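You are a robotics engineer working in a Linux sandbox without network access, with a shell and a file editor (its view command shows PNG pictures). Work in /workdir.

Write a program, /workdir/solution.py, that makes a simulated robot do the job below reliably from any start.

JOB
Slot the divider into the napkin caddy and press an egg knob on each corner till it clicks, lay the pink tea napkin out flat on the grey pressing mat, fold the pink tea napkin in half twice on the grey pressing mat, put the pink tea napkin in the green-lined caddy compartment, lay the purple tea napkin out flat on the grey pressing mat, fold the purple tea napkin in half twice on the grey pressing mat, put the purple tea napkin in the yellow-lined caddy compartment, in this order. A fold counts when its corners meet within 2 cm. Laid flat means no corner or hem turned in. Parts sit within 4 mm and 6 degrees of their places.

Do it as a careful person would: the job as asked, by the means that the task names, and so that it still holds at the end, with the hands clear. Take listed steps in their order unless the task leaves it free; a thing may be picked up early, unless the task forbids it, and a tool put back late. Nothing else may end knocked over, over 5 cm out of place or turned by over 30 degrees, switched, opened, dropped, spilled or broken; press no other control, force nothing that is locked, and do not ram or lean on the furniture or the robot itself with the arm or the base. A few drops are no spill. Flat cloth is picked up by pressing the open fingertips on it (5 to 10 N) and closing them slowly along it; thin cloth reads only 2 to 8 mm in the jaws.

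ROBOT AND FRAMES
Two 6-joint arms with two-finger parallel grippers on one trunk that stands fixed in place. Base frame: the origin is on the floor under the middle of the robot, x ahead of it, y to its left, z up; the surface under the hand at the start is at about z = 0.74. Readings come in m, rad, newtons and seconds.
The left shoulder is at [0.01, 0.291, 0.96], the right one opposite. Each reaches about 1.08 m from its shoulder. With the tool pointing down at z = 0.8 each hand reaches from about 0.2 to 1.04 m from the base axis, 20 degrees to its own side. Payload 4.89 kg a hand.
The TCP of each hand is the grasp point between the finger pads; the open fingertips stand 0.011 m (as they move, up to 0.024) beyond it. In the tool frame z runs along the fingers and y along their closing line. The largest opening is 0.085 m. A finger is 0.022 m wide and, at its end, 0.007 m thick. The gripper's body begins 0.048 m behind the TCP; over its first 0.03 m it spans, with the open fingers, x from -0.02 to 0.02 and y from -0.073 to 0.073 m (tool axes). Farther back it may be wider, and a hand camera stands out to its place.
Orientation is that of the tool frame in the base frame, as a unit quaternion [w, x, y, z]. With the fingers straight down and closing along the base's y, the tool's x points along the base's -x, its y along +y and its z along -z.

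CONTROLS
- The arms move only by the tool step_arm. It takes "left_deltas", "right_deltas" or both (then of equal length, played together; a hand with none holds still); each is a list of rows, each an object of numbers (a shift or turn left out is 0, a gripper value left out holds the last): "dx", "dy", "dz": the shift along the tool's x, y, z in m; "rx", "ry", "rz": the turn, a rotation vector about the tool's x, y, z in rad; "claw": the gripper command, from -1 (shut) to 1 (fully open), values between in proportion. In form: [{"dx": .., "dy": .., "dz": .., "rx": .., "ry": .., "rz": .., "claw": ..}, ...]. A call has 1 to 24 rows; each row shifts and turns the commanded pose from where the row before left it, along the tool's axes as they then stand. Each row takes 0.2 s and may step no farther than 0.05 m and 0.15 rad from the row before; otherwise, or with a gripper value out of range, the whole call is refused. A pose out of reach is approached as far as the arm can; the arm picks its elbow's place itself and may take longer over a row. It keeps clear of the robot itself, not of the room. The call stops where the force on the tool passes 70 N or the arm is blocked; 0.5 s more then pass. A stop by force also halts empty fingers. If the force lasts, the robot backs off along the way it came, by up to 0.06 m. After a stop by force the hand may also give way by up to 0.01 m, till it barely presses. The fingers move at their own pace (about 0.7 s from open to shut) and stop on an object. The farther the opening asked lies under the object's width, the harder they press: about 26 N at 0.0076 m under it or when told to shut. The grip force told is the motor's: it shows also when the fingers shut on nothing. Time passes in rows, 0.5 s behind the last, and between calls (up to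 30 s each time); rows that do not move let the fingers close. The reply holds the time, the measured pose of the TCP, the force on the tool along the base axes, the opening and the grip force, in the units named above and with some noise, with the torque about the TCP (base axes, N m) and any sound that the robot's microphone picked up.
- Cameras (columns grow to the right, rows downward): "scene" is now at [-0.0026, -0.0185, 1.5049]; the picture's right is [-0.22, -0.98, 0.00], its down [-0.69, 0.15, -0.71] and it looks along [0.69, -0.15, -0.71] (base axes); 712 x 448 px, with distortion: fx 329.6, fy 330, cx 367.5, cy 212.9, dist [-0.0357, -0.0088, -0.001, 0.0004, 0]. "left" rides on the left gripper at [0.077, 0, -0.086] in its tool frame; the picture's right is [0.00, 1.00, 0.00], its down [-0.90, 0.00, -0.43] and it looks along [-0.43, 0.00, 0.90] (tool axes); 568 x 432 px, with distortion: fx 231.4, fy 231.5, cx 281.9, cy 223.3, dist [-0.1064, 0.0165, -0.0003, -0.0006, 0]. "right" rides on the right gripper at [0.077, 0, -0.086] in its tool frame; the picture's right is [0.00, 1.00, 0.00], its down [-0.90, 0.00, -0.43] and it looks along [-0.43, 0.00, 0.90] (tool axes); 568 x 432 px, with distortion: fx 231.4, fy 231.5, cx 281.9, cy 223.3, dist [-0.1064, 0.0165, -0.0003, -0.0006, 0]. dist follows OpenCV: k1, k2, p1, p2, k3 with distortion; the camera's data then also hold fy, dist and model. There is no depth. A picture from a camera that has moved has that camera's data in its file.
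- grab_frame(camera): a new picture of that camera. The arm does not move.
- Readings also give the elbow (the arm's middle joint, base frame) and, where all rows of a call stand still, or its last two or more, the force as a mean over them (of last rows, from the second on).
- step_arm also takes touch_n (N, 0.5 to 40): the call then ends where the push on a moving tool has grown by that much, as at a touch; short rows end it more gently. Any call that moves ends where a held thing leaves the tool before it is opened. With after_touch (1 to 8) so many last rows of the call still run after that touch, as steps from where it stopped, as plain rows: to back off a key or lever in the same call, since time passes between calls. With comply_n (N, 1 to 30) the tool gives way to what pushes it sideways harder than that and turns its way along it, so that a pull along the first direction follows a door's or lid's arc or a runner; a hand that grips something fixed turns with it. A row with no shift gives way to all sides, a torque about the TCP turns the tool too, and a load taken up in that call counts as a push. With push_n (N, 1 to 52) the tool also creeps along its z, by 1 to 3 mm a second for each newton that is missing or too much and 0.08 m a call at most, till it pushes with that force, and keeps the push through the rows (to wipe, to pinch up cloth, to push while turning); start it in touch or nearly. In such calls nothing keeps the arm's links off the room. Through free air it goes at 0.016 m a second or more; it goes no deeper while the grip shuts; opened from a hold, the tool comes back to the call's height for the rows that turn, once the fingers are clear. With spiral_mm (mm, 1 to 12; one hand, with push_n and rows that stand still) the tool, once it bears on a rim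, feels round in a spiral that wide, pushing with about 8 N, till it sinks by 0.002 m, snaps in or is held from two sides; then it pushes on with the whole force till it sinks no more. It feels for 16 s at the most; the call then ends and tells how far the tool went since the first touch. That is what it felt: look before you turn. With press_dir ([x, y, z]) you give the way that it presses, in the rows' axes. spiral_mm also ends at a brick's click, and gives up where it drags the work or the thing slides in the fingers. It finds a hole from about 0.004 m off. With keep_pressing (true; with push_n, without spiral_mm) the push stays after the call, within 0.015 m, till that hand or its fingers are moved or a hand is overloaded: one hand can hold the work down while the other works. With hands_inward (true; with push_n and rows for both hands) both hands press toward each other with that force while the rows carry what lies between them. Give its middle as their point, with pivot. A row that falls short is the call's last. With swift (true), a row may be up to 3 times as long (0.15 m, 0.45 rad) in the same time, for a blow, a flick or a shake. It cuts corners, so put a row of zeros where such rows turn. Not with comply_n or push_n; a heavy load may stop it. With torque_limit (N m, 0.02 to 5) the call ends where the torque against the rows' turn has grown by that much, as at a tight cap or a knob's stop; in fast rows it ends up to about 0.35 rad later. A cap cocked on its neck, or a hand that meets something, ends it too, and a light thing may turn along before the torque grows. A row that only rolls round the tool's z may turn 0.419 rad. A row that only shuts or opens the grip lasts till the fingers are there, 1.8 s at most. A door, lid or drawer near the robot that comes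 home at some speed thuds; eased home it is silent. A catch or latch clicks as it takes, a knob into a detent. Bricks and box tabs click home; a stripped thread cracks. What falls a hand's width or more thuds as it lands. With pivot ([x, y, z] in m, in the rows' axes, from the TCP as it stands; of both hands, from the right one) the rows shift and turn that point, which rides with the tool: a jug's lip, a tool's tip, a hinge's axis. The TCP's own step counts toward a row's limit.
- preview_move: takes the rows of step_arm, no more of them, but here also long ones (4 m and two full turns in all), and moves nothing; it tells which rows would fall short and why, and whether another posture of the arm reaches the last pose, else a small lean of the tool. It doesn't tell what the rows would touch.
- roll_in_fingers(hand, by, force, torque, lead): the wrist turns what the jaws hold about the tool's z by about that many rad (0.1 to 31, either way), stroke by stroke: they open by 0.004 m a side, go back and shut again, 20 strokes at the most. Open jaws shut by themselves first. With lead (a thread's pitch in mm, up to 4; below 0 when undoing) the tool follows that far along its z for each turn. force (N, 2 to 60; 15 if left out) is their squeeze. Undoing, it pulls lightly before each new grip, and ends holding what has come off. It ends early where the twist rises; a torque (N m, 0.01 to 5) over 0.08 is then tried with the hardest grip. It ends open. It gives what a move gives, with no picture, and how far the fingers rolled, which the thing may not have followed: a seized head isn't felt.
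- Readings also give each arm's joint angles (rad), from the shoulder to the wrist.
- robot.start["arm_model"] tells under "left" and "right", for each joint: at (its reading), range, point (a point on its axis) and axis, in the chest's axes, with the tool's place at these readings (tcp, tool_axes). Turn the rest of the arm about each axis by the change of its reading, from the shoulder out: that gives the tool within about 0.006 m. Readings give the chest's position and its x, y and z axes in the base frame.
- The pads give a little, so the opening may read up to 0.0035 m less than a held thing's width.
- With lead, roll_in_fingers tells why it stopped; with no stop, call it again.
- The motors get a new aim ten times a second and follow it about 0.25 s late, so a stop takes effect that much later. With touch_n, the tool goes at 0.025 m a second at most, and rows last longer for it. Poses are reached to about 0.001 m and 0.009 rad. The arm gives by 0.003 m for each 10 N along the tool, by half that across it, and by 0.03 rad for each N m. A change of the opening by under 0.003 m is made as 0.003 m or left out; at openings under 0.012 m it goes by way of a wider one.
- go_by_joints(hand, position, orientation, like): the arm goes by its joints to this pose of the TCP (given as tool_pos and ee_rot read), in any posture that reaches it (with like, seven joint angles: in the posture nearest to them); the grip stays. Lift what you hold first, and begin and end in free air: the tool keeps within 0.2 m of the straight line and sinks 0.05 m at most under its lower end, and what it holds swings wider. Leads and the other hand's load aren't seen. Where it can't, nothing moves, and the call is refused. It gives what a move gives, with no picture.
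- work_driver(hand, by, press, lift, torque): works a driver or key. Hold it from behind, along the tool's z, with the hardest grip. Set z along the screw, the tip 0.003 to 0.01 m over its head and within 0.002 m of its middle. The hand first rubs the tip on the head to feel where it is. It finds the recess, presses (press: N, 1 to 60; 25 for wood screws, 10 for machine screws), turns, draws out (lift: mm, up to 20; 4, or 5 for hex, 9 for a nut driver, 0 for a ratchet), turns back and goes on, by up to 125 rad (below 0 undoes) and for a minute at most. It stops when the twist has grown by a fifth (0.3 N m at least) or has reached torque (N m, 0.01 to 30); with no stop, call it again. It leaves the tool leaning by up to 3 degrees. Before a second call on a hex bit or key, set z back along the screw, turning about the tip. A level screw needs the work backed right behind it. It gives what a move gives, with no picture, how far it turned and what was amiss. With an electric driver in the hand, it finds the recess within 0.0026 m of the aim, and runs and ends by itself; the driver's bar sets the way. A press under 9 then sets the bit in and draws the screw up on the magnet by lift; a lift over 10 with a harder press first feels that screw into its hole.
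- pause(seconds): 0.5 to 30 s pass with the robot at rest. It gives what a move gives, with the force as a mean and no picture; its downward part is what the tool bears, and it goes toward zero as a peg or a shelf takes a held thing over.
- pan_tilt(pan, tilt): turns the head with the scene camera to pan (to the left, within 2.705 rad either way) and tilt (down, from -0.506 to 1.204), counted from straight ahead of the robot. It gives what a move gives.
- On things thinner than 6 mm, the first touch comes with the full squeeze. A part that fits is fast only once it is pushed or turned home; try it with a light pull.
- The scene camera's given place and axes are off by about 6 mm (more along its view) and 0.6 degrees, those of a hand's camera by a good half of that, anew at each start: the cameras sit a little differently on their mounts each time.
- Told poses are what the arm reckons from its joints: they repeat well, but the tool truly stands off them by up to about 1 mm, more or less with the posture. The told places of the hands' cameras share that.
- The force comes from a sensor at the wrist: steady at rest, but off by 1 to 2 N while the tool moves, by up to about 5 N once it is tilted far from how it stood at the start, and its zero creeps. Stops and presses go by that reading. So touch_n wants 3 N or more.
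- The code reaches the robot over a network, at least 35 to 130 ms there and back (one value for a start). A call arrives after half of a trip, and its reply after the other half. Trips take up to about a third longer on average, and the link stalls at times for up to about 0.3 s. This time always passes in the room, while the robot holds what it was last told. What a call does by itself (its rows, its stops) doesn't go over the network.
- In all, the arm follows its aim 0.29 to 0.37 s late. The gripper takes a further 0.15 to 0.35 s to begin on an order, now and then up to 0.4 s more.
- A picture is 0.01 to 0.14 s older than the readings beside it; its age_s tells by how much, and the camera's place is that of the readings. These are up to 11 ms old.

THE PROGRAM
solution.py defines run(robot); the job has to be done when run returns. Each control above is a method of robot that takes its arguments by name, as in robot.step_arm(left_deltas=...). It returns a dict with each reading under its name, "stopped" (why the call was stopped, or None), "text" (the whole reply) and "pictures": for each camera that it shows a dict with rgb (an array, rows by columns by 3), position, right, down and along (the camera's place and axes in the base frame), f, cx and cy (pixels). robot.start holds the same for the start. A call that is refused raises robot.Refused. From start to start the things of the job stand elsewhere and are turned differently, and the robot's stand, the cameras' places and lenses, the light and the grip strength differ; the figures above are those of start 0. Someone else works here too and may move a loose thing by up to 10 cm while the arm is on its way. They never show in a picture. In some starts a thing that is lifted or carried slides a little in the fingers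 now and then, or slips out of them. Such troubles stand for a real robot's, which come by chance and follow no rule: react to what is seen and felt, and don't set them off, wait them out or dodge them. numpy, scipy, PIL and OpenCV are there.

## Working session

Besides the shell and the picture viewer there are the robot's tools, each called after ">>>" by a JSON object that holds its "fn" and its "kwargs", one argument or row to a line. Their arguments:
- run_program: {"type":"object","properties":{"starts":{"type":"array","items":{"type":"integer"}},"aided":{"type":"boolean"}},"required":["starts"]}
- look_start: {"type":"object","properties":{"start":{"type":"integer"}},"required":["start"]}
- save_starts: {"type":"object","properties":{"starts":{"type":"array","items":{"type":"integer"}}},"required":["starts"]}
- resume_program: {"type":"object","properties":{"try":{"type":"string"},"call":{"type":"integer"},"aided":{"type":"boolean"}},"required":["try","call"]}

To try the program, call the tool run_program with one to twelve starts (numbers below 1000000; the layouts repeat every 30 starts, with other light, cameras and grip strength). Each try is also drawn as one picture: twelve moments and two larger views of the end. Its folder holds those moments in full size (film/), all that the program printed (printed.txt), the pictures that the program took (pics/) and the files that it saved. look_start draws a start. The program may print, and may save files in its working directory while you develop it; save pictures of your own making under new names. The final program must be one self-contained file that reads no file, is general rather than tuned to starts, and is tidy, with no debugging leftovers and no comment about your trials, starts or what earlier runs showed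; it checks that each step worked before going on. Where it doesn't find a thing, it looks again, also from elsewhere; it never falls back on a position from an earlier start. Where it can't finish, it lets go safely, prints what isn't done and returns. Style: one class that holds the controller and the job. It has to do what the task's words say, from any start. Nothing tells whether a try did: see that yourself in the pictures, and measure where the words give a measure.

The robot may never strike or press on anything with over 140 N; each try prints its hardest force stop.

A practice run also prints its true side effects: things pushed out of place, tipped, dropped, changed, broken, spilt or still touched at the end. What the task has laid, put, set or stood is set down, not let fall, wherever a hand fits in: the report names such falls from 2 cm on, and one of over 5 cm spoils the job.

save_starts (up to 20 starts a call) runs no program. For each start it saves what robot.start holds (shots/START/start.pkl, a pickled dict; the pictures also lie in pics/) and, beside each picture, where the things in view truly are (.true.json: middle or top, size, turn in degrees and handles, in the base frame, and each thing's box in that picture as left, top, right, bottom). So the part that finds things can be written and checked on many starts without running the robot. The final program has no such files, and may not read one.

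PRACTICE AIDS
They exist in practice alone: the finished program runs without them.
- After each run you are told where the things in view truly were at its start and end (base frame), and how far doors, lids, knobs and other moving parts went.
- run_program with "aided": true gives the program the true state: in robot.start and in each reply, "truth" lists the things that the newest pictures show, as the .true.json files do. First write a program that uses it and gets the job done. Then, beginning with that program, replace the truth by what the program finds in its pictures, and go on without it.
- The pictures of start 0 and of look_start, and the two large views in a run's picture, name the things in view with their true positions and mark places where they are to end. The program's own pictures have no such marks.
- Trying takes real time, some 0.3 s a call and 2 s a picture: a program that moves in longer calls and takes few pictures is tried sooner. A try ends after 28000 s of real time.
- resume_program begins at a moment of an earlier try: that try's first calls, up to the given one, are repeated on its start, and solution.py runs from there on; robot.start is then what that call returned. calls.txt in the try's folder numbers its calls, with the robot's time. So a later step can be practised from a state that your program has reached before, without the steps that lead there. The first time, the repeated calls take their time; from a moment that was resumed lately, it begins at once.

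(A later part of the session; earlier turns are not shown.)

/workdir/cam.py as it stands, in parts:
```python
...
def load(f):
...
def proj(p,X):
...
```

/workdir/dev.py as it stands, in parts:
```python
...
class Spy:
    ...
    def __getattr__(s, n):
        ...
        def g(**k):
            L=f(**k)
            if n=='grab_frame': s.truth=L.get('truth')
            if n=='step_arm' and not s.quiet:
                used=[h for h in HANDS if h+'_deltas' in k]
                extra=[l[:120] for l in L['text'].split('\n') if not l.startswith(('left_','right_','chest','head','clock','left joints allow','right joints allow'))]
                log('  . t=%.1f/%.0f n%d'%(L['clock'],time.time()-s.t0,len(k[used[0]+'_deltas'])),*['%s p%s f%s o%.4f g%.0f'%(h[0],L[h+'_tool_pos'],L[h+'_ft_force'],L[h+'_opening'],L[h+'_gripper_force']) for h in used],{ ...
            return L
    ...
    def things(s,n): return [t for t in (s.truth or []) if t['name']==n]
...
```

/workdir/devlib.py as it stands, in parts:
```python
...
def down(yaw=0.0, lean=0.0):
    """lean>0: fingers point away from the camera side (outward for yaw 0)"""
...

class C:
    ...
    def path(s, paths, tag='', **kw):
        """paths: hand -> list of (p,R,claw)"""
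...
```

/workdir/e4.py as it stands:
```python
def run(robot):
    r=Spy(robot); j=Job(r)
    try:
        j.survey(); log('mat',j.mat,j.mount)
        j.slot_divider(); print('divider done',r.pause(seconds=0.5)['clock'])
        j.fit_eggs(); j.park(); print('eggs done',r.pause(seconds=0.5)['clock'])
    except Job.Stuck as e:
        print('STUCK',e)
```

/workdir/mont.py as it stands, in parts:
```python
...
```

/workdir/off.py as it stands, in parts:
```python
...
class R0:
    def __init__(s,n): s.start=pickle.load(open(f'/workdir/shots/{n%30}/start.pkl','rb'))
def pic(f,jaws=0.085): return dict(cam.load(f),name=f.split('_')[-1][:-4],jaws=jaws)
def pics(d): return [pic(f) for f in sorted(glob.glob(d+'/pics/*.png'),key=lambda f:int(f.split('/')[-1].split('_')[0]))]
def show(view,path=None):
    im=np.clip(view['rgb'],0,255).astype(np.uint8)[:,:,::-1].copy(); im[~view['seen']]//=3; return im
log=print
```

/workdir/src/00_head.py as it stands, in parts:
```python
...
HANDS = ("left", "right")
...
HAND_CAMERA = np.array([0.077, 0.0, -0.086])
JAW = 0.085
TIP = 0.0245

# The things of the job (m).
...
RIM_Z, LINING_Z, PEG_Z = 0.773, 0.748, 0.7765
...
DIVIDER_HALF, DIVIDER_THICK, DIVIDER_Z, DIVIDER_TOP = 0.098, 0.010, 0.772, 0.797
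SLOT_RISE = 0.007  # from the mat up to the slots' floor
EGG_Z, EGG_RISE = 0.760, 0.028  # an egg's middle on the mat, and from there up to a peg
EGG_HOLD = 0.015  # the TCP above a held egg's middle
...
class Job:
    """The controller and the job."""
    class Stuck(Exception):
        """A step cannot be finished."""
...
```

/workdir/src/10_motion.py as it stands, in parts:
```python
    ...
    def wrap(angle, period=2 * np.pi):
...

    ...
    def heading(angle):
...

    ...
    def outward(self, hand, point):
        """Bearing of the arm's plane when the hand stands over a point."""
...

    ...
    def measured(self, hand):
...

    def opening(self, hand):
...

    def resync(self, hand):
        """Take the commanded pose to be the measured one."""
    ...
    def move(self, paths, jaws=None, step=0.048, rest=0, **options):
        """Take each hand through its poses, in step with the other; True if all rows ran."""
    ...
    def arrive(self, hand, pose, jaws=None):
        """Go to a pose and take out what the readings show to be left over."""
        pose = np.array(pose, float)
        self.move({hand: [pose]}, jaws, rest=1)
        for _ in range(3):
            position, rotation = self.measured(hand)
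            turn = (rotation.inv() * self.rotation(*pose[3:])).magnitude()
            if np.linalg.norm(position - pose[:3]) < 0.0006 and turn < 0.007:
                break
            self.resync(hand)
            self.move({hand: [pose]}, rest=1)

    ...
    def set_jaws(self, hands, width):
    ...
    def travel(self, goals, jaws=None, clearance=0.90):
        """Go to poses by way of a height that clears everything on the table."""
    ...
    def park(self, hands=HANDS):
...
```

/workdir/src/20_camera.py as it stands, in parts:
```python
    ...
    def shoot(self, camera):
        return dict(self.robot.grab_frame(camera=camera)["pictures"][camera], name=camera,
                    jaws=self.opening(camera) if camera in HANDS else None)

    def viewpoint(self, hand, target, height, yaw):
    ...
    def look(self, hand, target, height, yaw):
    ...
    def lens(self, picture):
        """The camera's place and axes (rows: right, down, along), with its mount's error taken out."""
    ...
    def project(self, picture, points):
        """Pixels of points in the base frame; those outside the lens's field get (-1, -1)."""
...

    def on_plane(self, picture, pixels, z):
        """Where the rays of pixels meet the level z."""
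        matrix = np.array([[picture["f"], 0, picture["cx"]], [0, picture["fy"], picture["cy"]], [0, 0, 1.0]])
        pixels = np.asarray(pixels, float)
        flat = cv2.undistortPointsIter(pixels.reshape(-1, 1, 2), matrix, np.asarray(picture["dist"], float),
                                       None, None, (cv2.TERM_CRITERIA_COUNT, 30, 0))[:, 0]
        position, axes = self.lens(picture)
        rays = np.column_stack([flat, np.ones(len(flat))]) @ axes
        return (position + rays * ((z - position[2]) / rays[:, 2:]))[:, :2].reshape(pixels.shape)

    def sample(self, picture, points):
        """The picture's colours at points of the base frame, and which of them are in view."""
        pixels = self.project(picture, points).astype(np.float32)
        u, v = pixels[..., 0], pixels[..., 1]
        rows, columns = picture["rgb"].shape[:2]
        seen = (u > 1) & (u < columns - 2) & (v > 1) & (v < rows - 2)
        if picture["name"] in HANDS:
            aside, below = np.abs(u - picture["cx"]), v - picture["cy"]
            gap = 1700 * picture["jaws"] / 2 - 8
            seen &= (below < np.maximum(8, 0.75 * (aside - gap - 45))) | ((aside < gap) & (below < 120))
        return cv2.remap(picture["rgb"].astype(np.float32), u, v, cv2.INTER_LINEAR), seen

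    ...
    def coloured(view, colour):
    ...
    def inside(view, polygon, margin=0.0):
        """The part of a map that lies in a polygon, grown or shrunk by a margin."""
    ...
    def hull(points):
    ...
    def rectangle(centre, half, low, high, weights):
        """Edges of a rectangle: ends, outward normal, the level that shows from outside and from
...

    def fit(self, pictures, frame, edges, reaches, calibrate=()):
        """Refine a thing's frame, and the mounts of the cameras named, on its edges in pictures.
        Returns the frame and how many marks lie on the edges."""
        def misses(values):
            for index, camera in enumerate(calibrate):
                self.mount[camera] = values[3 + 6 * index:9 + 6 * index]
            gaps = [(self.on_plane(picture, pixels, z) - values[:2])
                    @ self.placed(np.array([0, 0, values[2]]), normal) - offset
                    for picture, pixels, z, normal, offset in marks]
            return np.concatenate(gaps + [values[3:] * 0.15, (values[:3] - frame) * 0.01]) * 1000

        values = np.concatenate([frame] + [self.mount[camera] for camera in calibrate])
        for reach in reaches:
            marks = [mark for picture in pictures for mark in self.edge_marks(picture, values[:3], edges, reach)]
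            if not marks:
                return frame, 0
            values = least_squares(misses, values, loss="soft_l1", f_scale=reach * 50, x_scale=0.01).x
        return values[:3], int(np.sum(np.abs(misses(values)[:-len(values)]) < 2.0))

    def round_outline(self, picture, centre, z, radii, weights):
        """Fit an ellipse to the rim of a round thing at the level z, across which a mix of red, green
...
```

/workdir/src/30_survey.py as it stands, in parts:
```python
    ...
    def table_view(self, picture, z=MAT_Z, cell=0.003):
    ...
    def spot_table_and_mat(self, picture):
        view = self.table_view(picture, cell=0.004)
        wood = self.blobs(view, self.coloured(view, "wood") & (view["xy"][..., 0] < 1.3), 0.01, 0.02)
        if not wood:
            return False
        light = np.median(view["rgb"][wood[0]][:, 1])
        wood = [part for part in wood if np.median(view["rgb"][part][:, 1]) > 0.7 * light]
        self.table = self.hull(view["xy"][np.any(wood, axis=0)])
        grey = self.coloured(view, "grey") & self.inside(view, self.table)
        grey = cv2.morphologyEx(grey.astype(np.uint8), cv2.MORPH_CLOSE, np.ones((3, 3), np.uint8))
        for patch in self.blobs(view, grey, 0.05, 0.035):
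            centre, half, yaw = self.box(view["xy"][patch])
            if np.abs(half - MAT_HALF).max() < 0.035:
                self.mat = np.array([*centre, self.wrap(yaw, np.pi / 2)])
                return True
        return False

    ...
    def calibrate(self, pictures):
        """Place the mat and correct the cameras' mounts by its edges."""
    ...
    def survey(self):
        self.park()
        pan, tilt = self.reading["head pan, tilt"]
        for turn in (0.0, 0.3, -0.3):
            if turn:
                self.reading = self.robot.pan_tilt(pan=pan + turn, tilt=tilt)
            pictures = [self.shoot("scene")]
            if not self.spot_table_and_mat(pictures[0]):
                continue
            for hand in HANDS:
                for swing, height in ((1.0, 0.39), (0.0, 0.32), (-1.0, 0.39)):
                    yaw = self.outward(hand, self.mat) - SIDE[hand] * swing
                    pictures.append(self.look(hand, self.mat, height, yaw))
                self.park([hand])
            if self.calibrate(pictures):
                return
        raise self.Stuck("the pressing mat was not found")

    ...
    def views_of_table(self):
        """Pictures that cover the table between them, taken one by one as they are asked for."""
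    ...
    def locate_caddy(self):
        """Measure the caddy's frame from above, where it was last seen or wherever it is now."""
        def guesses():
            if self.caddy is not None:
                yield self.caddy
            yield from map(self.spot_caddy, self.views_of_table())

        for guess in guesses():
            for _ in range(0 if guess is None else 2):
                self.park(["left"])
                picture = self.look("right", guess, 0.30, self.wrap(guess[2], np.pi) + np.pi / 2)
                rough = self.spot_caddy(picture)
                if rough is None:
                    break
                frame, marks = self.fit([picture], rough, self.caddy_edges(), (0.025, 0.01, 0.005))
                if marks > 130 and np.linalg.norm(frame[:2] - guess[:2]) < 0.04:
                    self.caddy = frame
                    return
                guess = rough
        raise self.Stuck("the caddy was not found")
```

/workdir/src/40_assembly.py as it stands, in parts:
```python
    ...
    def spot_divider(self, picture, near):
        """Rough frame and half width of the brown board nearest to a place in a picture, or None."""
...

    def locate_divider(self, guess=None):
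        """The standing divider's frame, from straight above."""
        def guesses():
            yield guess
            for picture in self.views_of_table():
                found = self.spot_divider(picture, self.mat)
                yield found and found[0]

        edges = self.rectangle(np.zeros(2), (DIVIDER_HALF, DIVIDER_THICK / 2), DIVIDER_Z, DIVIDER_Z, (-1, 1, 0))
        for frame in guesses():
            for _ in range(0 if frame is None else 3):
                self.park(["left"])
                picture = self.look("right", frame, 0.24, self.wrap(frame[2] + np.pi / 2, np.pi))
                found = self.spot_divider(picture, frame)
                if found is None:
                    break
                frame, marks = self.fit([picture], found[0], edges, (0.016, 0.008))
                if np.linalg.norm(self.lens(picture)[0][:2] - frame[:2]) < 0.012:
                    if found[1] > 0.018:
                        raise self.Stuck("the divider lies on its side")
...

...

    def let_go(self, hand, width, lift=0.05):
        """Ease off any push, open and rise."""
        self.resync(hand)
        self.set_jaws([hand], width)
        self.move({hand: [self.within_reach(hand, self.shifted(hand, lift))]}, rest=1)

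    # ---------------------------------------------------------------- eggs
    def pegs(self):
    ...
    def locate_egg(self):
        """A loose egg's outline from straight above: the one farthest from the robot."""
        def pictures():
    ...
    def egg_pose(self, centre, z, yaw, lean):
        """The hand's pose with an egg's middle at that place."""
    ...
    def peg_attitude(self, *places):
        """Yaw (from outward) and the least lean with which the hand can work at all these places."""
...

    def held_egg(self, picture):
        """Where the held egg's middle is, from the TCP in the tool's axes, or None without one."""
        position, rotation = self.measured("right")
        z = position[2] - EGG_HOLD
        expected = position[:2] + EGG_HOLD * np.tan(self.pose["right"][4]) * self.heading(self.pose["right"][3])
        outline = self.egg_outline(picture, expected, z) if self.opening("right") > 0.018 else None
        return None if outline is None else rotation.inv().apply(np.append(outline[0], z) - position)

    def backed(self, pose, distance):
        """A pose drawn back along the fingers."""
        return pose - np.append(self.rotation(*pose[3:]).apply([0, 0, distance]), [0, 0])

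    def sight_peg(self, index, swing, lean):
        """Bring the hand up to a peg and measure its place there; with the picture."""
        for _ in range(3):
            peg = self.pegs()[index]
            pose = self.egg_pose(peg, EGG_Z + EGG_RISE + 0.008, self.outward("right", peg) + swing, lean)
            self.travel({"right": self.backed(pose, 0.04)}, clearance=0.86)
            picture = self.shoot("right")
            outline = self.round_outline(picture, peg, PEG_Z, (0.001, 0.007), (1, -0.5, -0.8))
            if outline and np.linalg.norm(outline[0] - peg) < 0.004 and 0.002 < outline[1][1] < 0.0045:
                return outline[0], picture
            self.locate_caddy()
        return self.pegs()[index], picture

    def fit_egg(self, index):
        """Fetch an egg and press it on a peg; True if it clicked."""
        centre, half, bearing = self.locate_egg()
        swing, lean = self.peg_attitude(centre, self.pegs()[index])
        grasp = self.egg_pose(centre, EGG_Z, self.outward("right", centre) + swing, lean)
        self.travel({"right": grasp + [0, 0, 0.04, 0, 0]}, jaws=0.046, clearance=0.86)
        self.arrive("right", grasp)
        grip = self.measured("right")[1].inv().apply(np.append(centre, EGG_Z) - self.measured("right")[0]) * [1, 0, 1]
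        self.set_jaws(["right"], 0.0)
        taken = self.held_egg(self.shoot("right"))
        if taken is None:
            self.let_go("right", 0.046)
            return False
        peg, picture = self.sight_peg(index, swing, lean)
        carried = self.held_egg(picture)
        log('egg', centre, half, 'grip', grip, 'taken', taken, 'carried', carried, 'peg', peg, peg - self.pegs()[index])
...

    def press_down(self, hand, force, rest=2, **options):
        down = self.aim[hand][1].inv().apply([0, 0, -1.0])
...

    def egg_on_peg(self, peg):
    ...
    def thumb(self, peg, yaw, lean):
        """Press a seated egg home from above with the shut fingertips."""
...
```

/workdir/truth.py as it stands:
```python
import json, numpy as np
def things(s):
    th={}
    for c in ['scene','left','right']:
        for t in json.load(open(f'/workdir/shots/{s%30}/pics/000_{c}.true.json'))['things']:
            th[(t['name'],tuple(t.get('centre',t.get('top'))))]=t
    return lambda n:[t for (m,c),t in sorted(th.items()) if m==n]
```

View /workdir/tmp/a.png

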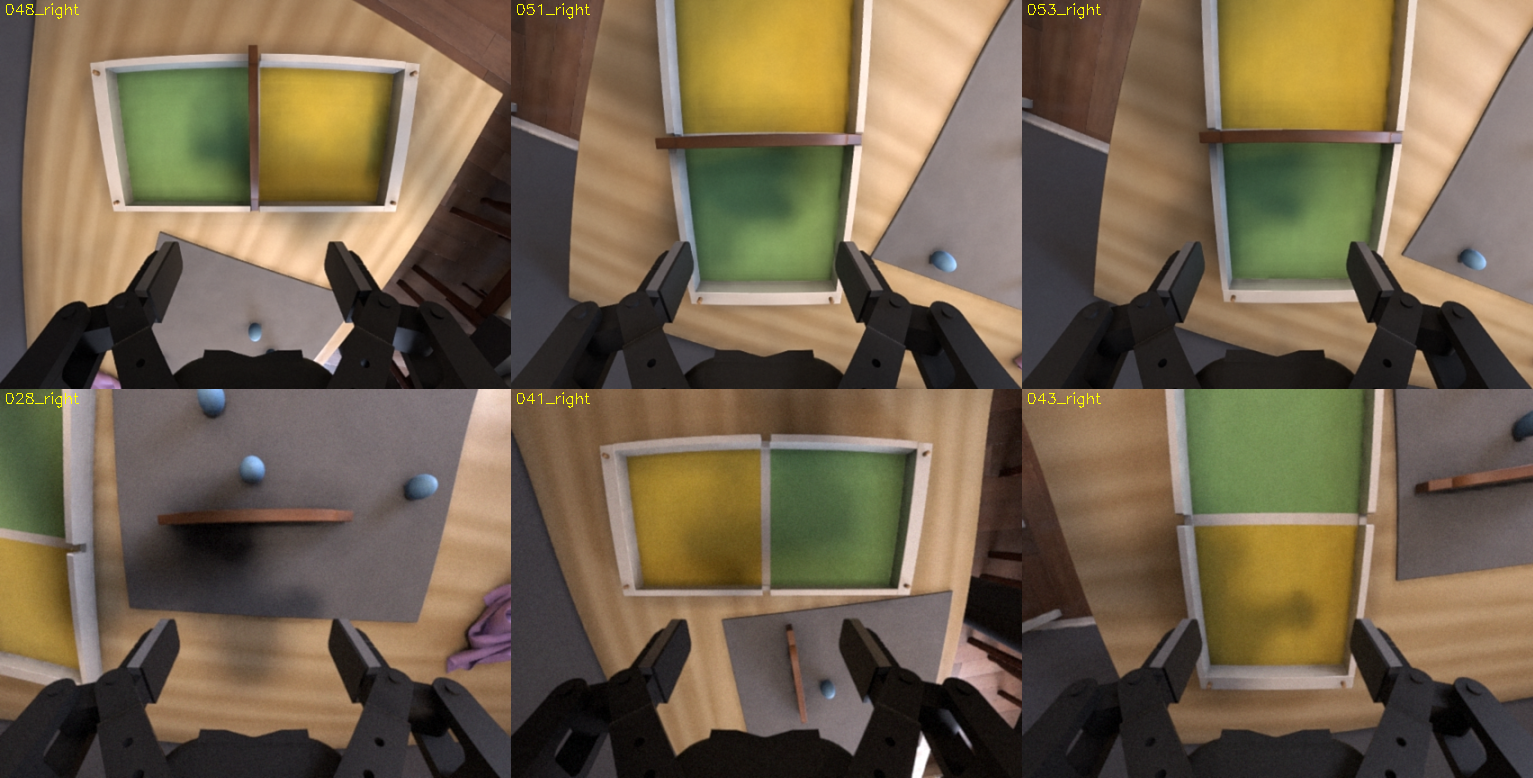

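```bash
cd /workdir && python3 mont.py tmp/a.png 3 2.2 runs/012_start2/pics/{072,075,078,097,103,108}_right.png:170,150,400,360; ls runs/012_start13/pics | grep png | tr '\n' ' '; grep -v '^  \. ' runs/012_start13/log.txt;  grep -n 'push_n\|touch_n' runs/012_start13/log.txt | cut -c1-200
```

```text
000_left.png 000_right.png 000_scene.png 002_scene.png 004_left.png 007_left.png 009_left.png 013_right.png 016_right.png 018_right.png 021_scene.png 023_right.png 026_scene.png 028_right.png 046_right.png 048_right.png 051_right.png 053_right.png 056_scene.png 058_right.png 061_right.png 063_right.png 065_right.png 068_right.png 070_right.png 073_right.png 075_right.png 077_right.png 080_right.png 082_right.png 084_right.png 087_right.png 089_right.png 091_right.png 094_right.png 098_left.png 100_left.png mat [ 0.7528 -0.1582 -0.0016] {'scene': array([-0.0002,  0.0058, -0.0049,  0.    , -0.0047, -0.0118]), 'left': array([-0.0008,  0.0011,  0.0075, -0.0047, -0.0044, -0.0003]), 'right': array([ 0.0024,  0.0016, -0.0021,  0.0022, -0.0006, -0.0005])}
divider [ 0.8099 -0.2116  1.584 ] slots [ 0.8939 -0.4656 -1.4137] False
23:  . t=62.6/46 n1 r p[0.8944, -0.4661, 0.8048] f[0.2, 0.0, 0.7] o0.0101 g40 {'touch_n': 5.0} ['stopped in row 1 (right hand): the force on the tool changed by as much as was asked; the commanded pos
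24:  . t=64.1/47 n4 r p[0.8945, -0.4661, 0.8047] f[-3.7, 0.7, 14.9] o0.0101 g40 {'push_n': 15.0} 
```

View /workdir/tmp/a.png

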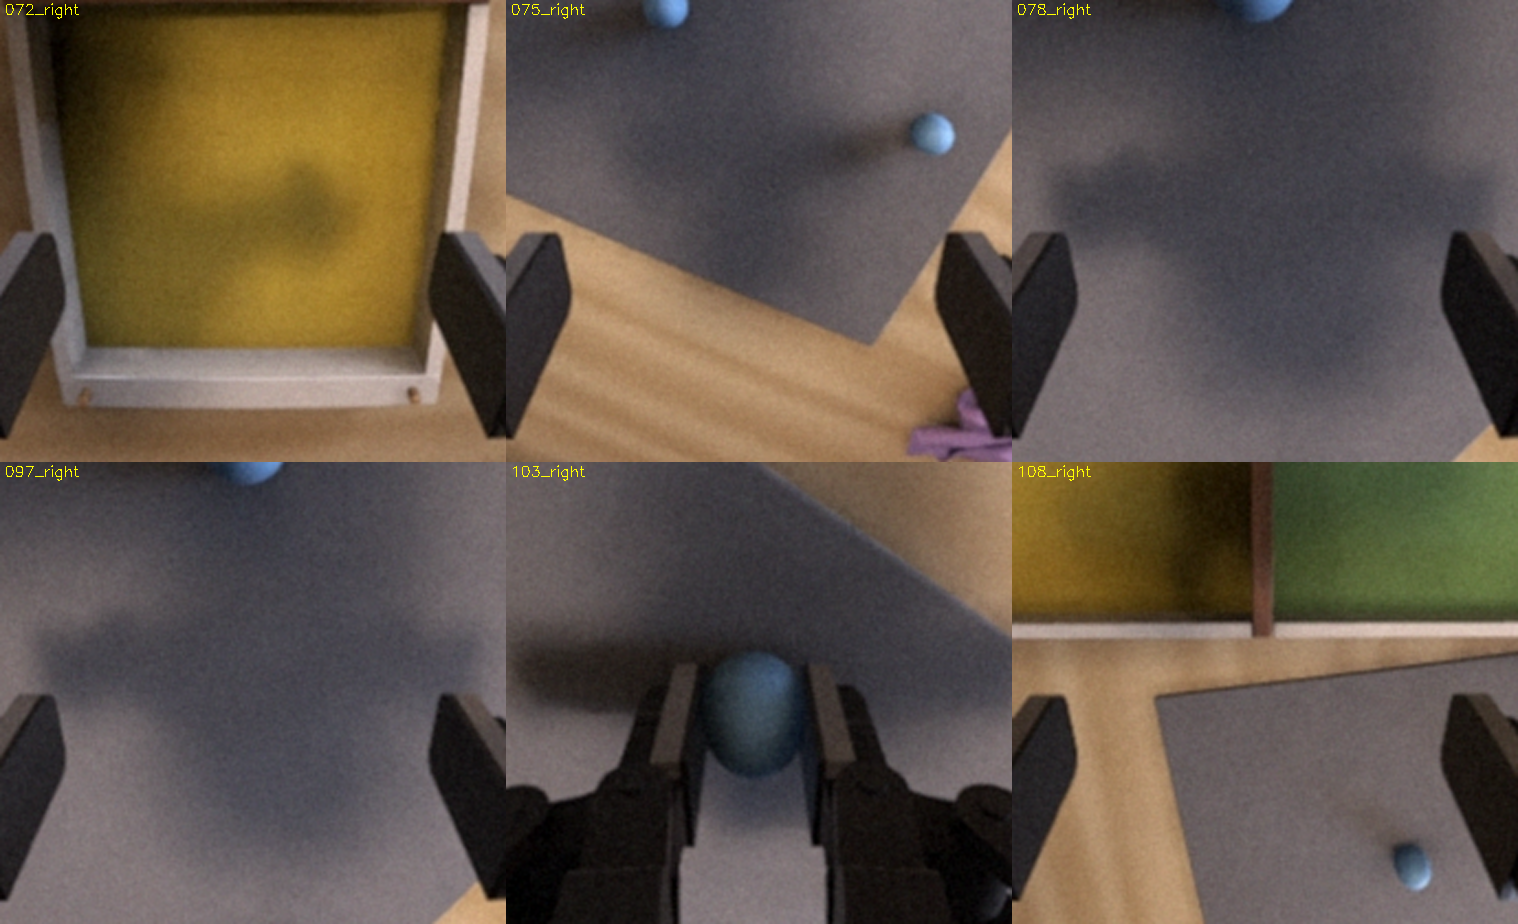

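```bash
cd /workdir && cat > t3.py <<'EOF'
from off import *
ims=[]
for s,n in ((0,'051'),(13,'048')):
    d=f'runs/012_start{s}'; P=pics(d)[3:]; g=things(s); j=Job(R0(s))
    j.spot_table_and_mat(P[0]); j.calibrate(P[:7])
    v=j.table_view(P[0]); im=show(v); m=j.inside(v,j.table); im[~m]//=2; ims.append(im)
    p=pic(f'{d}/pics/{n}_right.png'); v=j.table_view(p,DIVIDER_Z); im=show(v); im[j.coloured(v,'brown')]=(0,0,255); im[~m]//=2; ims.append(im)
cv2.imwrite('tmp/a.png',np.vstack([np.hstack(ims[:2]),np.hstack(ims[2:])])[:, :])
EOF
python3 t3.py
```

```text
(no output)
```

View /workdir/tmp/a.png

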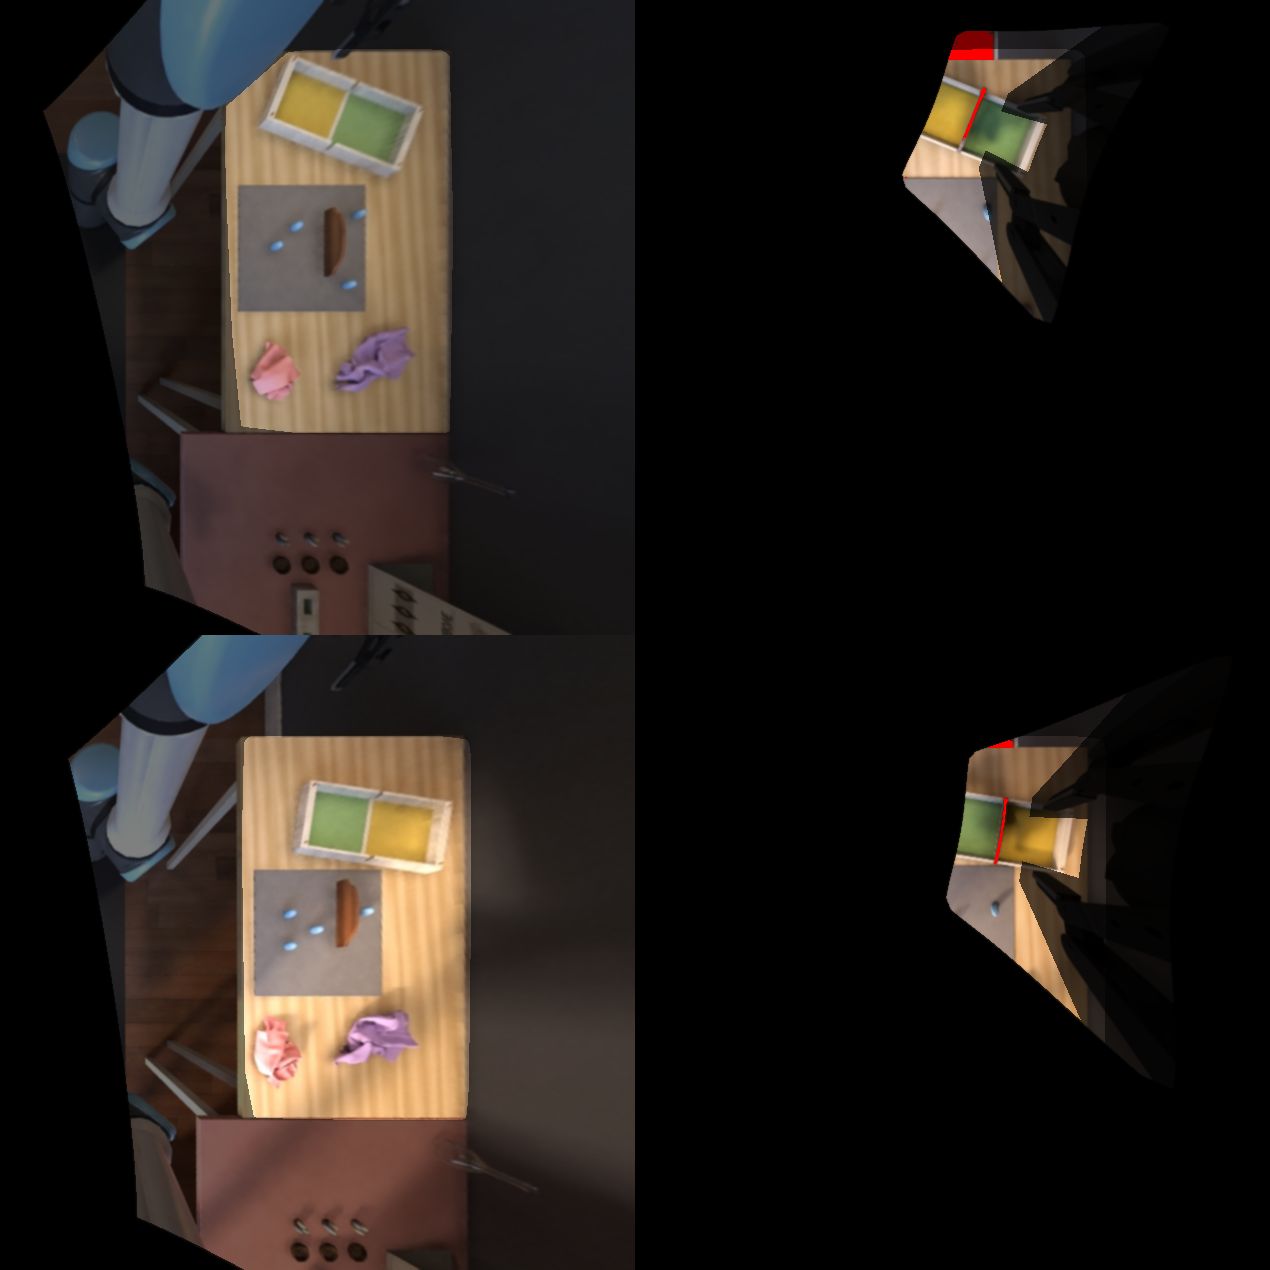

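```bash
cd /workdir && python3 - <<'EOF'
s=open('src/20_camera.py').read()
s=s.replace('''        return dict(self.robot.grab_frame(camera=camera)["pictures"][camera], name=camera,
                    jaws=self.opening(camera) if camera in HANDS else None)
''','''        picture = dict(self.robot.grab_frame(camera=camera)["pictures"][camera], name=camera)
        if camera in HANDS:
            picture.update(jaws=self.opening(camera), tool=self.measured(camera))
        return picture
''')
s=s.replace('''    def fit(self, pictures, frame, edges, reaches, calibrate=()):
        """Refine a thing's frame, and the mounts of the cameras named, on its edges in pictures.
''','''    def finger_marks(self, picture):
        """Pixels at which a hand's picture shows the inner edges of its two open fingertips."""
        position, rotation = picture["tool"]
        ys = np.outer([1, -1], picture["jaws"] / 2 + np.linspace(-0.012, 0.012, 81))
        points = position + rotation.apply(np.column_stack([0 * ys.ravel(), ys.ravel(), 0 * ys.ravel() + OPEN_TIP]))
        light = np.log(self.sample(picture, points.reshape(2, 81, 3))[0].sum(axis=-1) + 12)
        edge = np.gradient(cv2.GaussianBlur(light, (0, 0), 2.0, sigmaY=0.01), axis=1).argmin(axis=1)
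        return self.project(picture, points.reshape(2, 81, 3)[[0, 1], edge])

    def off_middle(self, picture, pixels):
        """How far the middle between two pixels, at the fingertips, seems to lie aside of the tool's axis."""
        position, rotation = picture["tool"]
        origin, rays = (rotation.inv().apply(part) for part in (self.lens(picture)[0] - position,
                                                                 self.rays(picture, pixels)))
        return np.mean(origin[1] + rays[:, 1] * (OPEN_TIP - origin[2]) / rays[:, 2])

    def fit(self, pictures, frame, edges, reaches, calibrate=()):
        """Refine a thing's frame, and the mounts of the cameras named, on its edges in pictures.
''')
s=s.replace('''            return np.concatenate(gaps + [values[3:] * 0.15, (values[:3] - frame) * 0.01]) * 1000

''','''            aside = np.repeat([self.off_middle(*pair) for pair in fingers], 40)
            return np.concatenate(gaps + [aside, values[3:] * 0.15, (values[:3] - frame) * 0.01]) * 1000

        fingers = [(picture, self.finger_marks(picture)) for picture in pictures if calibrate and "tool" in picture]
''')
s=s.replace("np.abs(misses(values)[:-len(values)])","np.abs(misses(values)[:-len(values) - 40 * len(fingers)])")
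a=s.index("    def on_plane"); b=s.index("    def sample")
s=s[:a]+'''    def rays(self, picture, pixels):
        matrix = np.array([[picture["f"], 0, picture["cx"]], [0, picture["fy"], picture["cy"]], [0, 0, 1.0]])
        flat = cv2.undistortPointsIter(np.reshape(pixels, (-1, 1, 2)).astype(float), matrix,
                                       np.asarray(picture["dist"], float), None, None,
                                       (cv2.TERM_CRITERIA_COUNT, 30, 0))[:, 0]
        return np.column_stack([flat, np.ones(len(flat))]) @ self.lens(picture)[1]

    def on_plane(self, picture, pixels, z):
        """Where the rays of pixels meet the level z."""
        position, rays = self.lens(picture)[0], self.rays(picture, pixels)
        return (position + rays * ((z - position[2]) / rays[:, 2:]))[:, :2].reshape(np.shape(pixels))

'''+s[b:]
open('src/20_camera.py','w').write(s)

s=open('src/00_head.py').read()
s=s.replace("TIP = 0.0245\n","OPEN_TIP, TIP = 0.011, 0.0245  # the fingertips beyond the TCP, open and shut\n")
open('src/00_head.py','w').write(s)

s=open('src/10_motion.py').read()
s=s.replace('''            self.resync(hand)
            self.move({hand: [pose]}, rest=1)

    def shifted''','''            self.aim[hand] = ((position + pose[:3]) / 2, rotation)
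            self.move({hand: [pose]}, rest=1)

    def shifted''')
s=s.replace("np.linalg.norm(position - pose[:3]) < 0.0006 and turn < 0.007","np.linalg.norm(position[:2] - pose[:2]) < 0.0005 and turn < 0.007")
open('src/10_motion.py','w').write(s)

s=open('src/30_survey.py').read()
s=s.replace("self.table = self.hull(view[\"xy\"][np.any(wood, axis=0)])","self.table = cv2.boxPoints(cv2.minAreaRect(view[\"xy\"][np.any(wood, axis=0)].astype(np.float32)))")
s=s.replace("((1.0, 0.39), (0.0, 0.32), (-1.0, 0.39))","((1.5, 0.38), (0.0, 0.30), (-1.5, 0.38))")
s=s.replace('''                    self.caddy = frame
                    return
''','''                    self.caddy = frame
                    return picture
''')
s=s.replace('''"""Measure the caddy's frame from above, where it was last seen or wherever it is now."""''','''"""Measure the caddy's frame from above, wherever it is now; returns the picture."""''')
open('src/30_survey.py','w').write(s)

s=open('src/40_assembly.py').read()
a=s.index("    def locate_divider"); b=s.index("    def let_go")
s=s[:a]+'''    def locate_divider(self):
        """The standing divider's frame, from above."""
        edges = self.rectangle(np.zeros(2), (DIVIDER_HALF, DIVIDER_THICK / 2), DIVIDER_Z, DIVIDER_Z, (-1, 1, 0))
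        for picture in self.views_of_table():
            found = self.spot_divider(picture, self.mat)
            for _ in range(0 if found is None else 3):
                guess = found[0]
                self.park(["left"])
                picture = self.look("right", guess, 0.24, self.wrap(guess[2] + np.pi / 2, np.pi))
                found = self.spot_divider(picture, guess)
                if found is None:
                    break
                if np.linalg.norm(found[0][:2] - guess[:2]) < 0.015:
                    if found[1] > 0.018:
                        raise self.Stuck("the divider lies on its side")
                    frame, marks = self.fit([picture], found[0], edges, (0.016, 0.008))
                    return frame if marks > 70 else found[0]
        raise self.Stuck("the divider was not found")

    def feel_top(self, frame, highest):
        """The height of the divider's arch, by a touch with the shut fingertips."""
        over = np.array([*frame[:2], highest + TIP, self.wrap(frame[2] + np.pi / 2, np.pi), 0.0])
        self.travel({"right": over}, jaws=0.0, clearance=0.86)
        self.move({"right": [self.shifted("right", -0.04)]}, touch_n=4.0)
        top = self.measured("right")[0][2] - TIP
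        self.move({"right": [over]})
        return top

    def slot_divider(self):
        seat, home = DIVIDER_TOP + SLOT_RISE, False
        for _ in range(6):
            found = self.spot_divider(self.locate_caddy(), self.caddy)
            if found and found[1] < 0.02 and np.linalg.norm(found[0][:2] - self.caddy[:2]) < 0.025:
                divider, top = found[0], seat if home else self.feel_top(found[0], seat + 0.03)
                if abs(top - seat) < 0.0025:
                    return
            else:
                divider, top = self.locate_divider(), DIVIDER_TOP
            log('divider', divider, top, 'caddy', self.caddy)
            home = self.carry_divider(divider, top)
        raise self.Stuck("the divider does not sit in its slots")

    def carry_divider(self, divider, top):
        """Take the divider by its arch and push it into the slots; True if it went all the way down."""
        seat = DIVIDER_TOP + SLOT_RISE
        yaw = self.wrap(divider[2] - np.pi / 2, np.pi) + np.pi / 2
        grasp = np.array([*divider[:2], top, yaw, 0.0])
        self.travel({"right": grasp + [0, 0, 0.04, 0, 0]}, jaws=0.032, clearance=0.86)
        self.arrive("right", grasp)
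        self.set_jaws(["right"], 0.0)
        over = np.array([*self.caddy[:2], seat + 0.028, yaw + self.wrap(self.caddy[2] + np.pi / 2 - yaw, np.pi), 0.0])
        home = False
        for aside in (0.0, 0.002, -0.002):
            over[:2] = self.caddy[:2] + aside * self.heading(self.caddy[2])
            held = abs(self.opening("right") - DIVIDER_THICK) < 0.004
            if home or not held or not self.travel({"right": over}, clearance=seat + 0.038):
                break
            self.arrive("right", over)
            self.move({"right": [self.shifted("right", -0.034)]}, touch_n=5.0)
            if self.pose["right"][2] > seat + 0.015:
                self.press_down("right", 12.0, spiral_mm=5)
            if self.pose["right"][2] > seat + 0.004:
                twists = [self.pose["right"] + [0, 0, 0, twist, 0] for twist in (.02, .04, .02, 0, -.02, -.04, -.02, 0)]
                self.move({"right": twists}, push_n=12.0)
            self.press_down("right", 15.0)
            home = self.measured("right")[0][2] < seat + 0.002
            self.resync("right")
        self.let_go("right", 0.032)
        return home

'''+s[b:]
a=s.index("    def held_egg"); b=s.index("    def press_down")
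s=s[:a]+'''    def held_egg(self, picture):
        """The middle of the held egg in a picture of the right hand, in pixels."""
        position, rotation = picture["tool"]
        column, row = np.round(self.project(picture, position + rotation.apply([0, 0, EGG_HOLD]))).astype(int)
        red, green, blue = np.moveaxis(np.log(cv2.GaussianBlur(picture["rgb"], (0, 0), 1.5) + 4.0), -1, 0)
        teal = (np.minimum(green, blue) - red > 0.1)[row - 45:row + 45, column - 32:column + 32]
        return np.argwhere(teal).mean(axis=0) if teal.any() else np.zeros(2)

    def sight_peg(self, index, swing):
        """Measure a peg's place from above; with the picture."""
        for _ in range(3):
            peg = self.pegs()[index]
            picture = self.look("right", peg, 0.18, self.outward("right", peg) + swing)
            outline = self.round_outline(picture, peg, PEG_Z, (0.001, 0.007), (1, -0.5, -0.8))
            if outline and np.linalg.norm(outline[0] - peg) < 0.004 and 0.002 < outline[1][1] < 0.0045:
                return outline[0], picture
            self.locate_caddy()
        return self.pegs()[index], picture

    def holds_egg(self):
        return 0.018 < self.opening("right") < 0.034

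    def fit_egg(self, index):
        """Fetch an egg and press it on a peg; True if it clicked."""
        centre, half, bearing = self.locate_egg()
        swing, lean = self.peg_attitude(centre, self.pegs()[index])
        grasp = self.egg_pose(centre, EGG_Z, self.outward("right", centre) + swing, lean)
        self.travel({"right": grasp + [0, 0, 0.04, 0, 0]}, jaws=0.046, clearance=0.84)
        self.arrive("right", grasp)
        grip = self.measured("right")[1].inv().apply(np.append(centre, EGG_Z) - self.measured("right")[0]) * [1, 0, 1]
        self.set_jaws(["right"], 0.0)
        if not self.holds_egg():
            self.let_go("right", 0.046)
            return False
        taken = self.held_egg(self.shoot("right"))
        peg, picture = self.sight_peg(index, swing)
        log('egg', centre, half, 'grip', grip, 'taken', taken, 'carried', self.held_egg(picture), 'peg', peg, peg - self.pegs()[index], swing, lean)
        if self.holds_egg() and np.linalg.norm(self.held_egg(picture) - taken) > 4:
            self.travel({"right": grasp + [0, 0, 0.02, 0, 0]}, clearance=0.84)
            self.move({"right": [self.shifted("right", -0.022)]}, touch_n=3.0)
            self.let_go("right", 0.046)
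            return False
        pose = np.array([0, 0, 0, self.outward("right", peg) + swing, lean])
        pose[:3] = np.append(peg, EGG_Z + EGG_RISE + 0.012) - self.rotation(*pose[3:]).apply(grip)
        if not (self.holds_egg() and self.travel({"right": pose}, clearance=0.84)):
            return False
        self.arrive("right", pose)
        self.heard.clear()
        self.move({"right": [self.shifted("right", -0.016)]}, touch_n=4.0)
        self.press_down("right", 28.0, spiral_mm=4)
        self.let_go("right", 0.046, 0.04)
        for _ in range(2):
            if "snap" not in self.heard and self.egg_on_peg(peg):
                self.thumb(peg, pose[3], lean)
        return "snap" in self.heard

'''+s[b:]
s=s.replace('''    def backed(self, pose, distance):
        """A pose drawn back along the fingers."""
        return pose - np.append(self.rotation(*pose[3:]).apply([0, 0, distance]), [0, 0])

''','')
open('src/40_assembly.py','w').write(s)
s=open('dev.py').read()
s=s.replace("extra=[l[:120]","extra=[l.replace('the force on the tool changed by as much as was asked','TOUCH').split('; the commanded')[0][:120]")
open('dev.py','w').write(s)
s=open('off.py').read()
s=s.replace("def pic(f,jaws=0.085): return dict(cam.load(f),name=f.split('_')[-1][:-4],jaws=jaws)",'''def pic(f,jaws=0.085):
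    p=dict(cam.load(f),name=f.split('_')[-1][:-4],jaws=jaws)
    if p['name']!='scene':
        import os,re
        st=R0(int(re.search(r'start(\\d+)',f).group(1))).start if False else None
        p0=cam.load(os.path.dirname(f)+'/000_'+p['name']+'.png')
        A=np.array([p['right'],p['down'],p['along']]).T
        n=np.array([[0,1,0],[-0.9004,0,-0.435],[-0.435,0,0.9004]]).T
        R=Rotation.from_matrix(A@n.T); p['tool']=(p['position']-R.apply(HAND_CAMERA),R)
    return p''')
open('off.py','w').write(s)
EOF
sed -i 's/n_dummy//' e4.py; ./build.sh e4.py
```

```text
(no output)
```

>>> {"fn": "run_program", "kwargs": {
  "starts": [0,2,13,28],
  "aided": true
}}

```text
start 0: the program ran to its end; ended at 334 s after 160 calls; force stops 0; side effects: none; picture: runs/013_start0/film.png
truly, at the start (base frame, m): napkin caddy middle [0.802, -0.688, 0.76], turned 112.0 degrees; caddy divider middle [0.772, -0.32, 0.771], turned -90.0 degrees; egg knob middle [0.674, -0.368, 0.76], turned -83.0 degrees; egg knob middle [0.857, -0.403, 0.76], turned -33.0 degrees; egg knob middle [0.615, -0.31, 0.76], turned 168.0 degrees; egg knob middle [0.827, -0.196, 0.76], turned -70.0 degrees; tea napkin middle [0.609, 0.068, 0.763], its own corners [[0.644, 0.151, 0.741], [0.631, 0.048, 0.741], [0.604, -0.032, 0.742], [0.643, 0.07, 0.794]], 17% lying open; grey pressing mat top [0.703, -0.308, 0.745], turned -90.0 degrees; green-lined caddy compartment top [0.892, -0.652, 0.748], turned 112.0 degrees; tea napkin middle [0.905, 0.035, 0.754], its own corners [[0.802, 0.122, 0.749], [0.829, 0.036, 0.742], [1.003, -0.017, 0.741], [0.987, 0.09, 0.741]], 31% lying open; yellow-lined caddy compartment top [0.713, -0.723, 0.748], turned 112.0 degrees
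truly, at the end (base frame, m): napkin caddy middle [0.811, -0.688, 0.76], turned 112.0 degrees; caddy divider middle [0.812, -0.691, 0.778], turned -68.0 degrees; egg knob middle [1.024, -0.694, 0.788], turned -96.0 degrees; egg knob middle [0.597, -0.682, 0.788], turned -76.0 degrees; egg knob middle [0.962, -0.538, 0.788], turned 165.0 degrees; egg knob middle [0.659, -0.839, 0.788], turned -117.0 degrees; tea napkin middle [0.609, 0.068, 0.763], its own corners [[0.644, 0.151, 0.741], [0.631, 0.048, 0.741], [0.604, -0.032, 0.742], [0.643, 0.07, 0.794]], 17% lying open; grey pressing mat top [0.703, -0.308, 0.745], turned -90.0 degrees; green-lined caddy compartment top [0.9, -0.653, 0.748], turned 112.0 degrees; tea napkin middle [0.905, 0.035, 0.754], its own corners [[0.802, 0.122, 0.749], [0.829, 0.036, 0.742], [1.003, -0.017, 0.741], [0.987, 0.09, 0.741]], 31% lying open; yellow-lined caddy compartment top [0.721, -0.724, 0.748], turned 112.0 degrees; twig nest middle [0.64, 0.64, 0.747], turned -90.0 degrees; twig nest middle [0.725, 0.64, 0.747], turned -90.0 degrees
divider done 95.0
eggs done 333.9

start 2: the program ran to its end; ended at 298 s after 149 calls; force stops 0; side effects: none; picture: runs/013_start2/film.png
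truly, at the start (base frame, m): napkin caddy middle [0.704, -0.336, 0.76], turned -97.0 degrees; caddy divider middle [0.677, -0.044, 0.771], turned -86.0 degrees; egg knob middle [0.633, -0.05, 0.76], turned 84.0 degrees; egg knob middle [0.46, 0.0, 0.76], turned 44.0 degrees; egg knob middle [0.568, -0.091, 0.76], turned 28.0 degrees; egg knob middle [0.632, 0.128, 0.76], turned -126.0 degrees; tea napkin middle [0.491, 0.344, 0.76], its own corners [[0.537, 0.441, 0.742], [0.51, 0.34, 0.741], [0.443, 0.229, 0.741], [0.511, 0.358, 0.785]], 20% lying open; grey pressing mat top [0.603, -0.008, 0.745], turned -90.0 degrees; green-lined caddy compartment top [0.609, -0.324, 0.748], turned -97.0 degrees; tea napkin middle [0.789, 0.329, 0.757], its own corners [[0.682, 0.341, 0.752], [0.764, 0.299, 0.741], [0.88, 0.268, 0.741], [0.781, 0.383, 0.741]], 19% lying open; yellow-lined caddy compartment top [0.8, -0.347, 0.748], turned -97.0 degrees
truly, at the end (base frame, m): napkin caddy middle [0.713, -0.336, 0.76], turned -97.0 degrees; caddy divider middle [0.714, -0.337, 0.778], turned -97.0 degrees; egg knob middle [0.918, -0.276, 0.788], turned 69.0 degrees; egg knob middle [0.509, -0.396, 0.788], turned -15.0 degrees; egg knob middle [0.529, -0.229, 0.788], turned 7.0 degrees; egg knob middle [0.898, -0.443, 0.788], turned -166.0 degrees; tea napkin middle [0.491, 0.344, 0.76], its own corners [[0.537, 0.441, 0.742], [0.51, 0.34, 0.741], [0.443, 0.229, 0.741], [0.511, 0.358, 0.785]], 20% lying open; grey pressing mat top [0.603, -0.008, 0.745], turned -90.0 degrees; green-lined caddy compartment top [0.618, -0.324, 0.748], turned -97.0 degrees; tea napkin middle [0.789, 0.329, 0.757], its own corners [[0.682, 0.341, 0.752], [0.764, 0.299, 0.741], [0.88, 0.268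, 0.741], [0.781, 0.383, 0.741]], 19% lying open; yellow-lined caddy compartment top [0.809, -0.348, 0.748], turned -97.0 degrees
divider done 90.1
eggs done 298.3

start 13: the program ran to its end; ended at 274 s after 149 calls; force stops 0; side effects: none; picture: runs/013_start13/film.png
truly, at the start (base frame, m): napkin caddy middle [0.895, -0.465, 0.76], turned -81.0 degrees; caddy divider middle [0.81, -0.212, 0.771], turned -89.0 degrees; egg knob middle [0.734, -0.165, 0.76], turned -4.0 degrees; egg knob middle [0.657, -0.118, 0.76], turned -159.0 degrees; egg knob middle [0.656, -0.212, 0.76], turned 10.0 degrees; egg knob middle [0.879, -0.218, 0.76], turned -106.0 degrees; tea napkin middle [0.615, 0.203, 0.759], its own corners [[0.631, 0.309, 0.745], [0.652, 0.184, 0.741], [0.594, 0.086, 0.741], [0.58, 0.136, 0.767]], 21% lying open; grey pressing mat top [0.753, -0.158, 0.745], turned -90.0 degrees; green-lined caddy compartment top [0.8, -0.48, 0.748], turned -81.0 degrees; tea napkin middle [0.898, 0.156, 0.756], its own corners [[0.797, 0.238, 0.755], [0.843, 0.17, 0.741], [0.996, 0.114, 0.741], [0.98, 0.231, 0.741]], 29% lying open; yellow-lined caddy compartment top [0.989, -0.45, 0.748], turned -81.0 degrees
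truly, at the end (base frame, m): napkin caddy middle [0.898, -0.465, 0.76], turned -81.0 degrees; caddy divider middle [0.898, -0.466, 0.778], turned -81.0 degrees; egg knob middle [0.734, -0.165, 0.76], turned -4.0 degrees; egg knob middle [0.657, -0.118, 0.76], turned -159.0 degrees; egg knob middle [0.656, -0.212, 0.76], turned 10.0 degrees; egg knob middle [0.879, -0.218, 0.76], turned -106.0 degrees; tea napkin middle [0.615, 0.203, 0.759], its own corners [[0.631, 0.309, 0.745], [0.652, 0.184, 0.741], [0.594, 0.086, 0.741], [0.58, 0.136, 0.767]], 21% lying open; grey pressing mat top [0.753, -0.158, 0.745], turned -90.0 degrees; green-lined caddy compartment top [0.803, -0.479, 0.748], turned -81.0 degrees; tea napkin middle [0.898, 0.156, 0.756], its own corners [[0.797, 0.238, 0.755], [0.843, 0.17, 0.741], [0.996, 0.114, 0.741], [0.98, 0.231, 0.741]], 29% lying open; yellow-lined caddy compartment top [0.992, -0.45, 0.748], turned -81.0 degrees
STUCK the divider does not sit in its slots

start 28: the program ran to its end; ended at 308 s after 163 calls; force stops 0; side effects: none; picture: runs/013_start28/film.png
truly, at the start (base frame, m): napkin caddy middle [0.85, -0.475, 0.76], turned -68.0 degrees; caddy divider middle [0.759, -0.119, 0.771], turned -86.0 degrees; egg knob middle [0.721, 0.029, 0.76], turned -76.0 degrees; egg knob middle [0.714, -0.182, 0.76], turned -83.0 degrees; egg knob middle [0.885, -0.118, 0.76], turned 108.0 degrees; egg knob middle [0.707, -0.235, 0.76], turned 162.0 degrees; tea napkin middle [0.651, 0.235, 0.758], its own corners [[0.735, 0.304, 0.745], [0.664, 0.225, 0.741], [0.573, 0.163, 0.741], [0.657, 0.213, 0.757]], 18% lying open; grey pressing mat top [0.753, -0.108, 0.745], turned -90.0 degrees; green-lined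 caddy compartment top [0.761, -0.51, 0.748], turned -68.0 degrees; tea napkin middle [0.892, 0.148, 0.755], its own corners [[0.796, 0.236, 0.741], [0.839, 0.149, 0.741], [0.99, 0.09, 0.741], [0.97, 0.197, 0.741]], 29% lying open; yellow-lined caddy compartment top [0.94, -0.44, 0.748], turned -68.0 degrees
truly, at the end (base frame, m): napkin caddy middle [0.854, -0.475, 0.76], turned -68.0 degrees; caddy divider middle [0.849, -0.459, 0.776], turned -67.0 degrees; egg knob middle [1.067, -0.481, 0.788], turned -118.0 degrees; egg knob middle [0.641, -0.469, 0.788], turned -125.0 degrees; egg knob middle [1.005, -0.325, 0.788], turned 97.0 degrees; egg knob middle [0.702, -0.626, 0.788], turned 116.0 degrees; tea napkin middle [0.651, 0.235, 0.758], its own corners [[0.735, 0.304, 0.745], [0.664, 0.225, 0.741], [0.573, 0.163, 0.741], [0.657, 0.213, 0.757]], 18% lying open; grey pressing mat top [0.753, -0.108, 0.745], turned -90.0 degrees; green-lined caddy compartment top [0.765, -0.511, 0.748], turned -68.0 degrees; tea napkin middle [0.892, 0.148, 0.755], its own corners [[0.796, 0.236, 0.741], [0.839, 0.149, 0.741], [0.99, 0.09, 0.741], [0.97, 0.197, 0.741]], 29% lying open; yellow-lined caddy compartment top [0.943, -0.44, 0.748], turned -68.0 degrees
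divider done 115.0
eggs done 307.8
```

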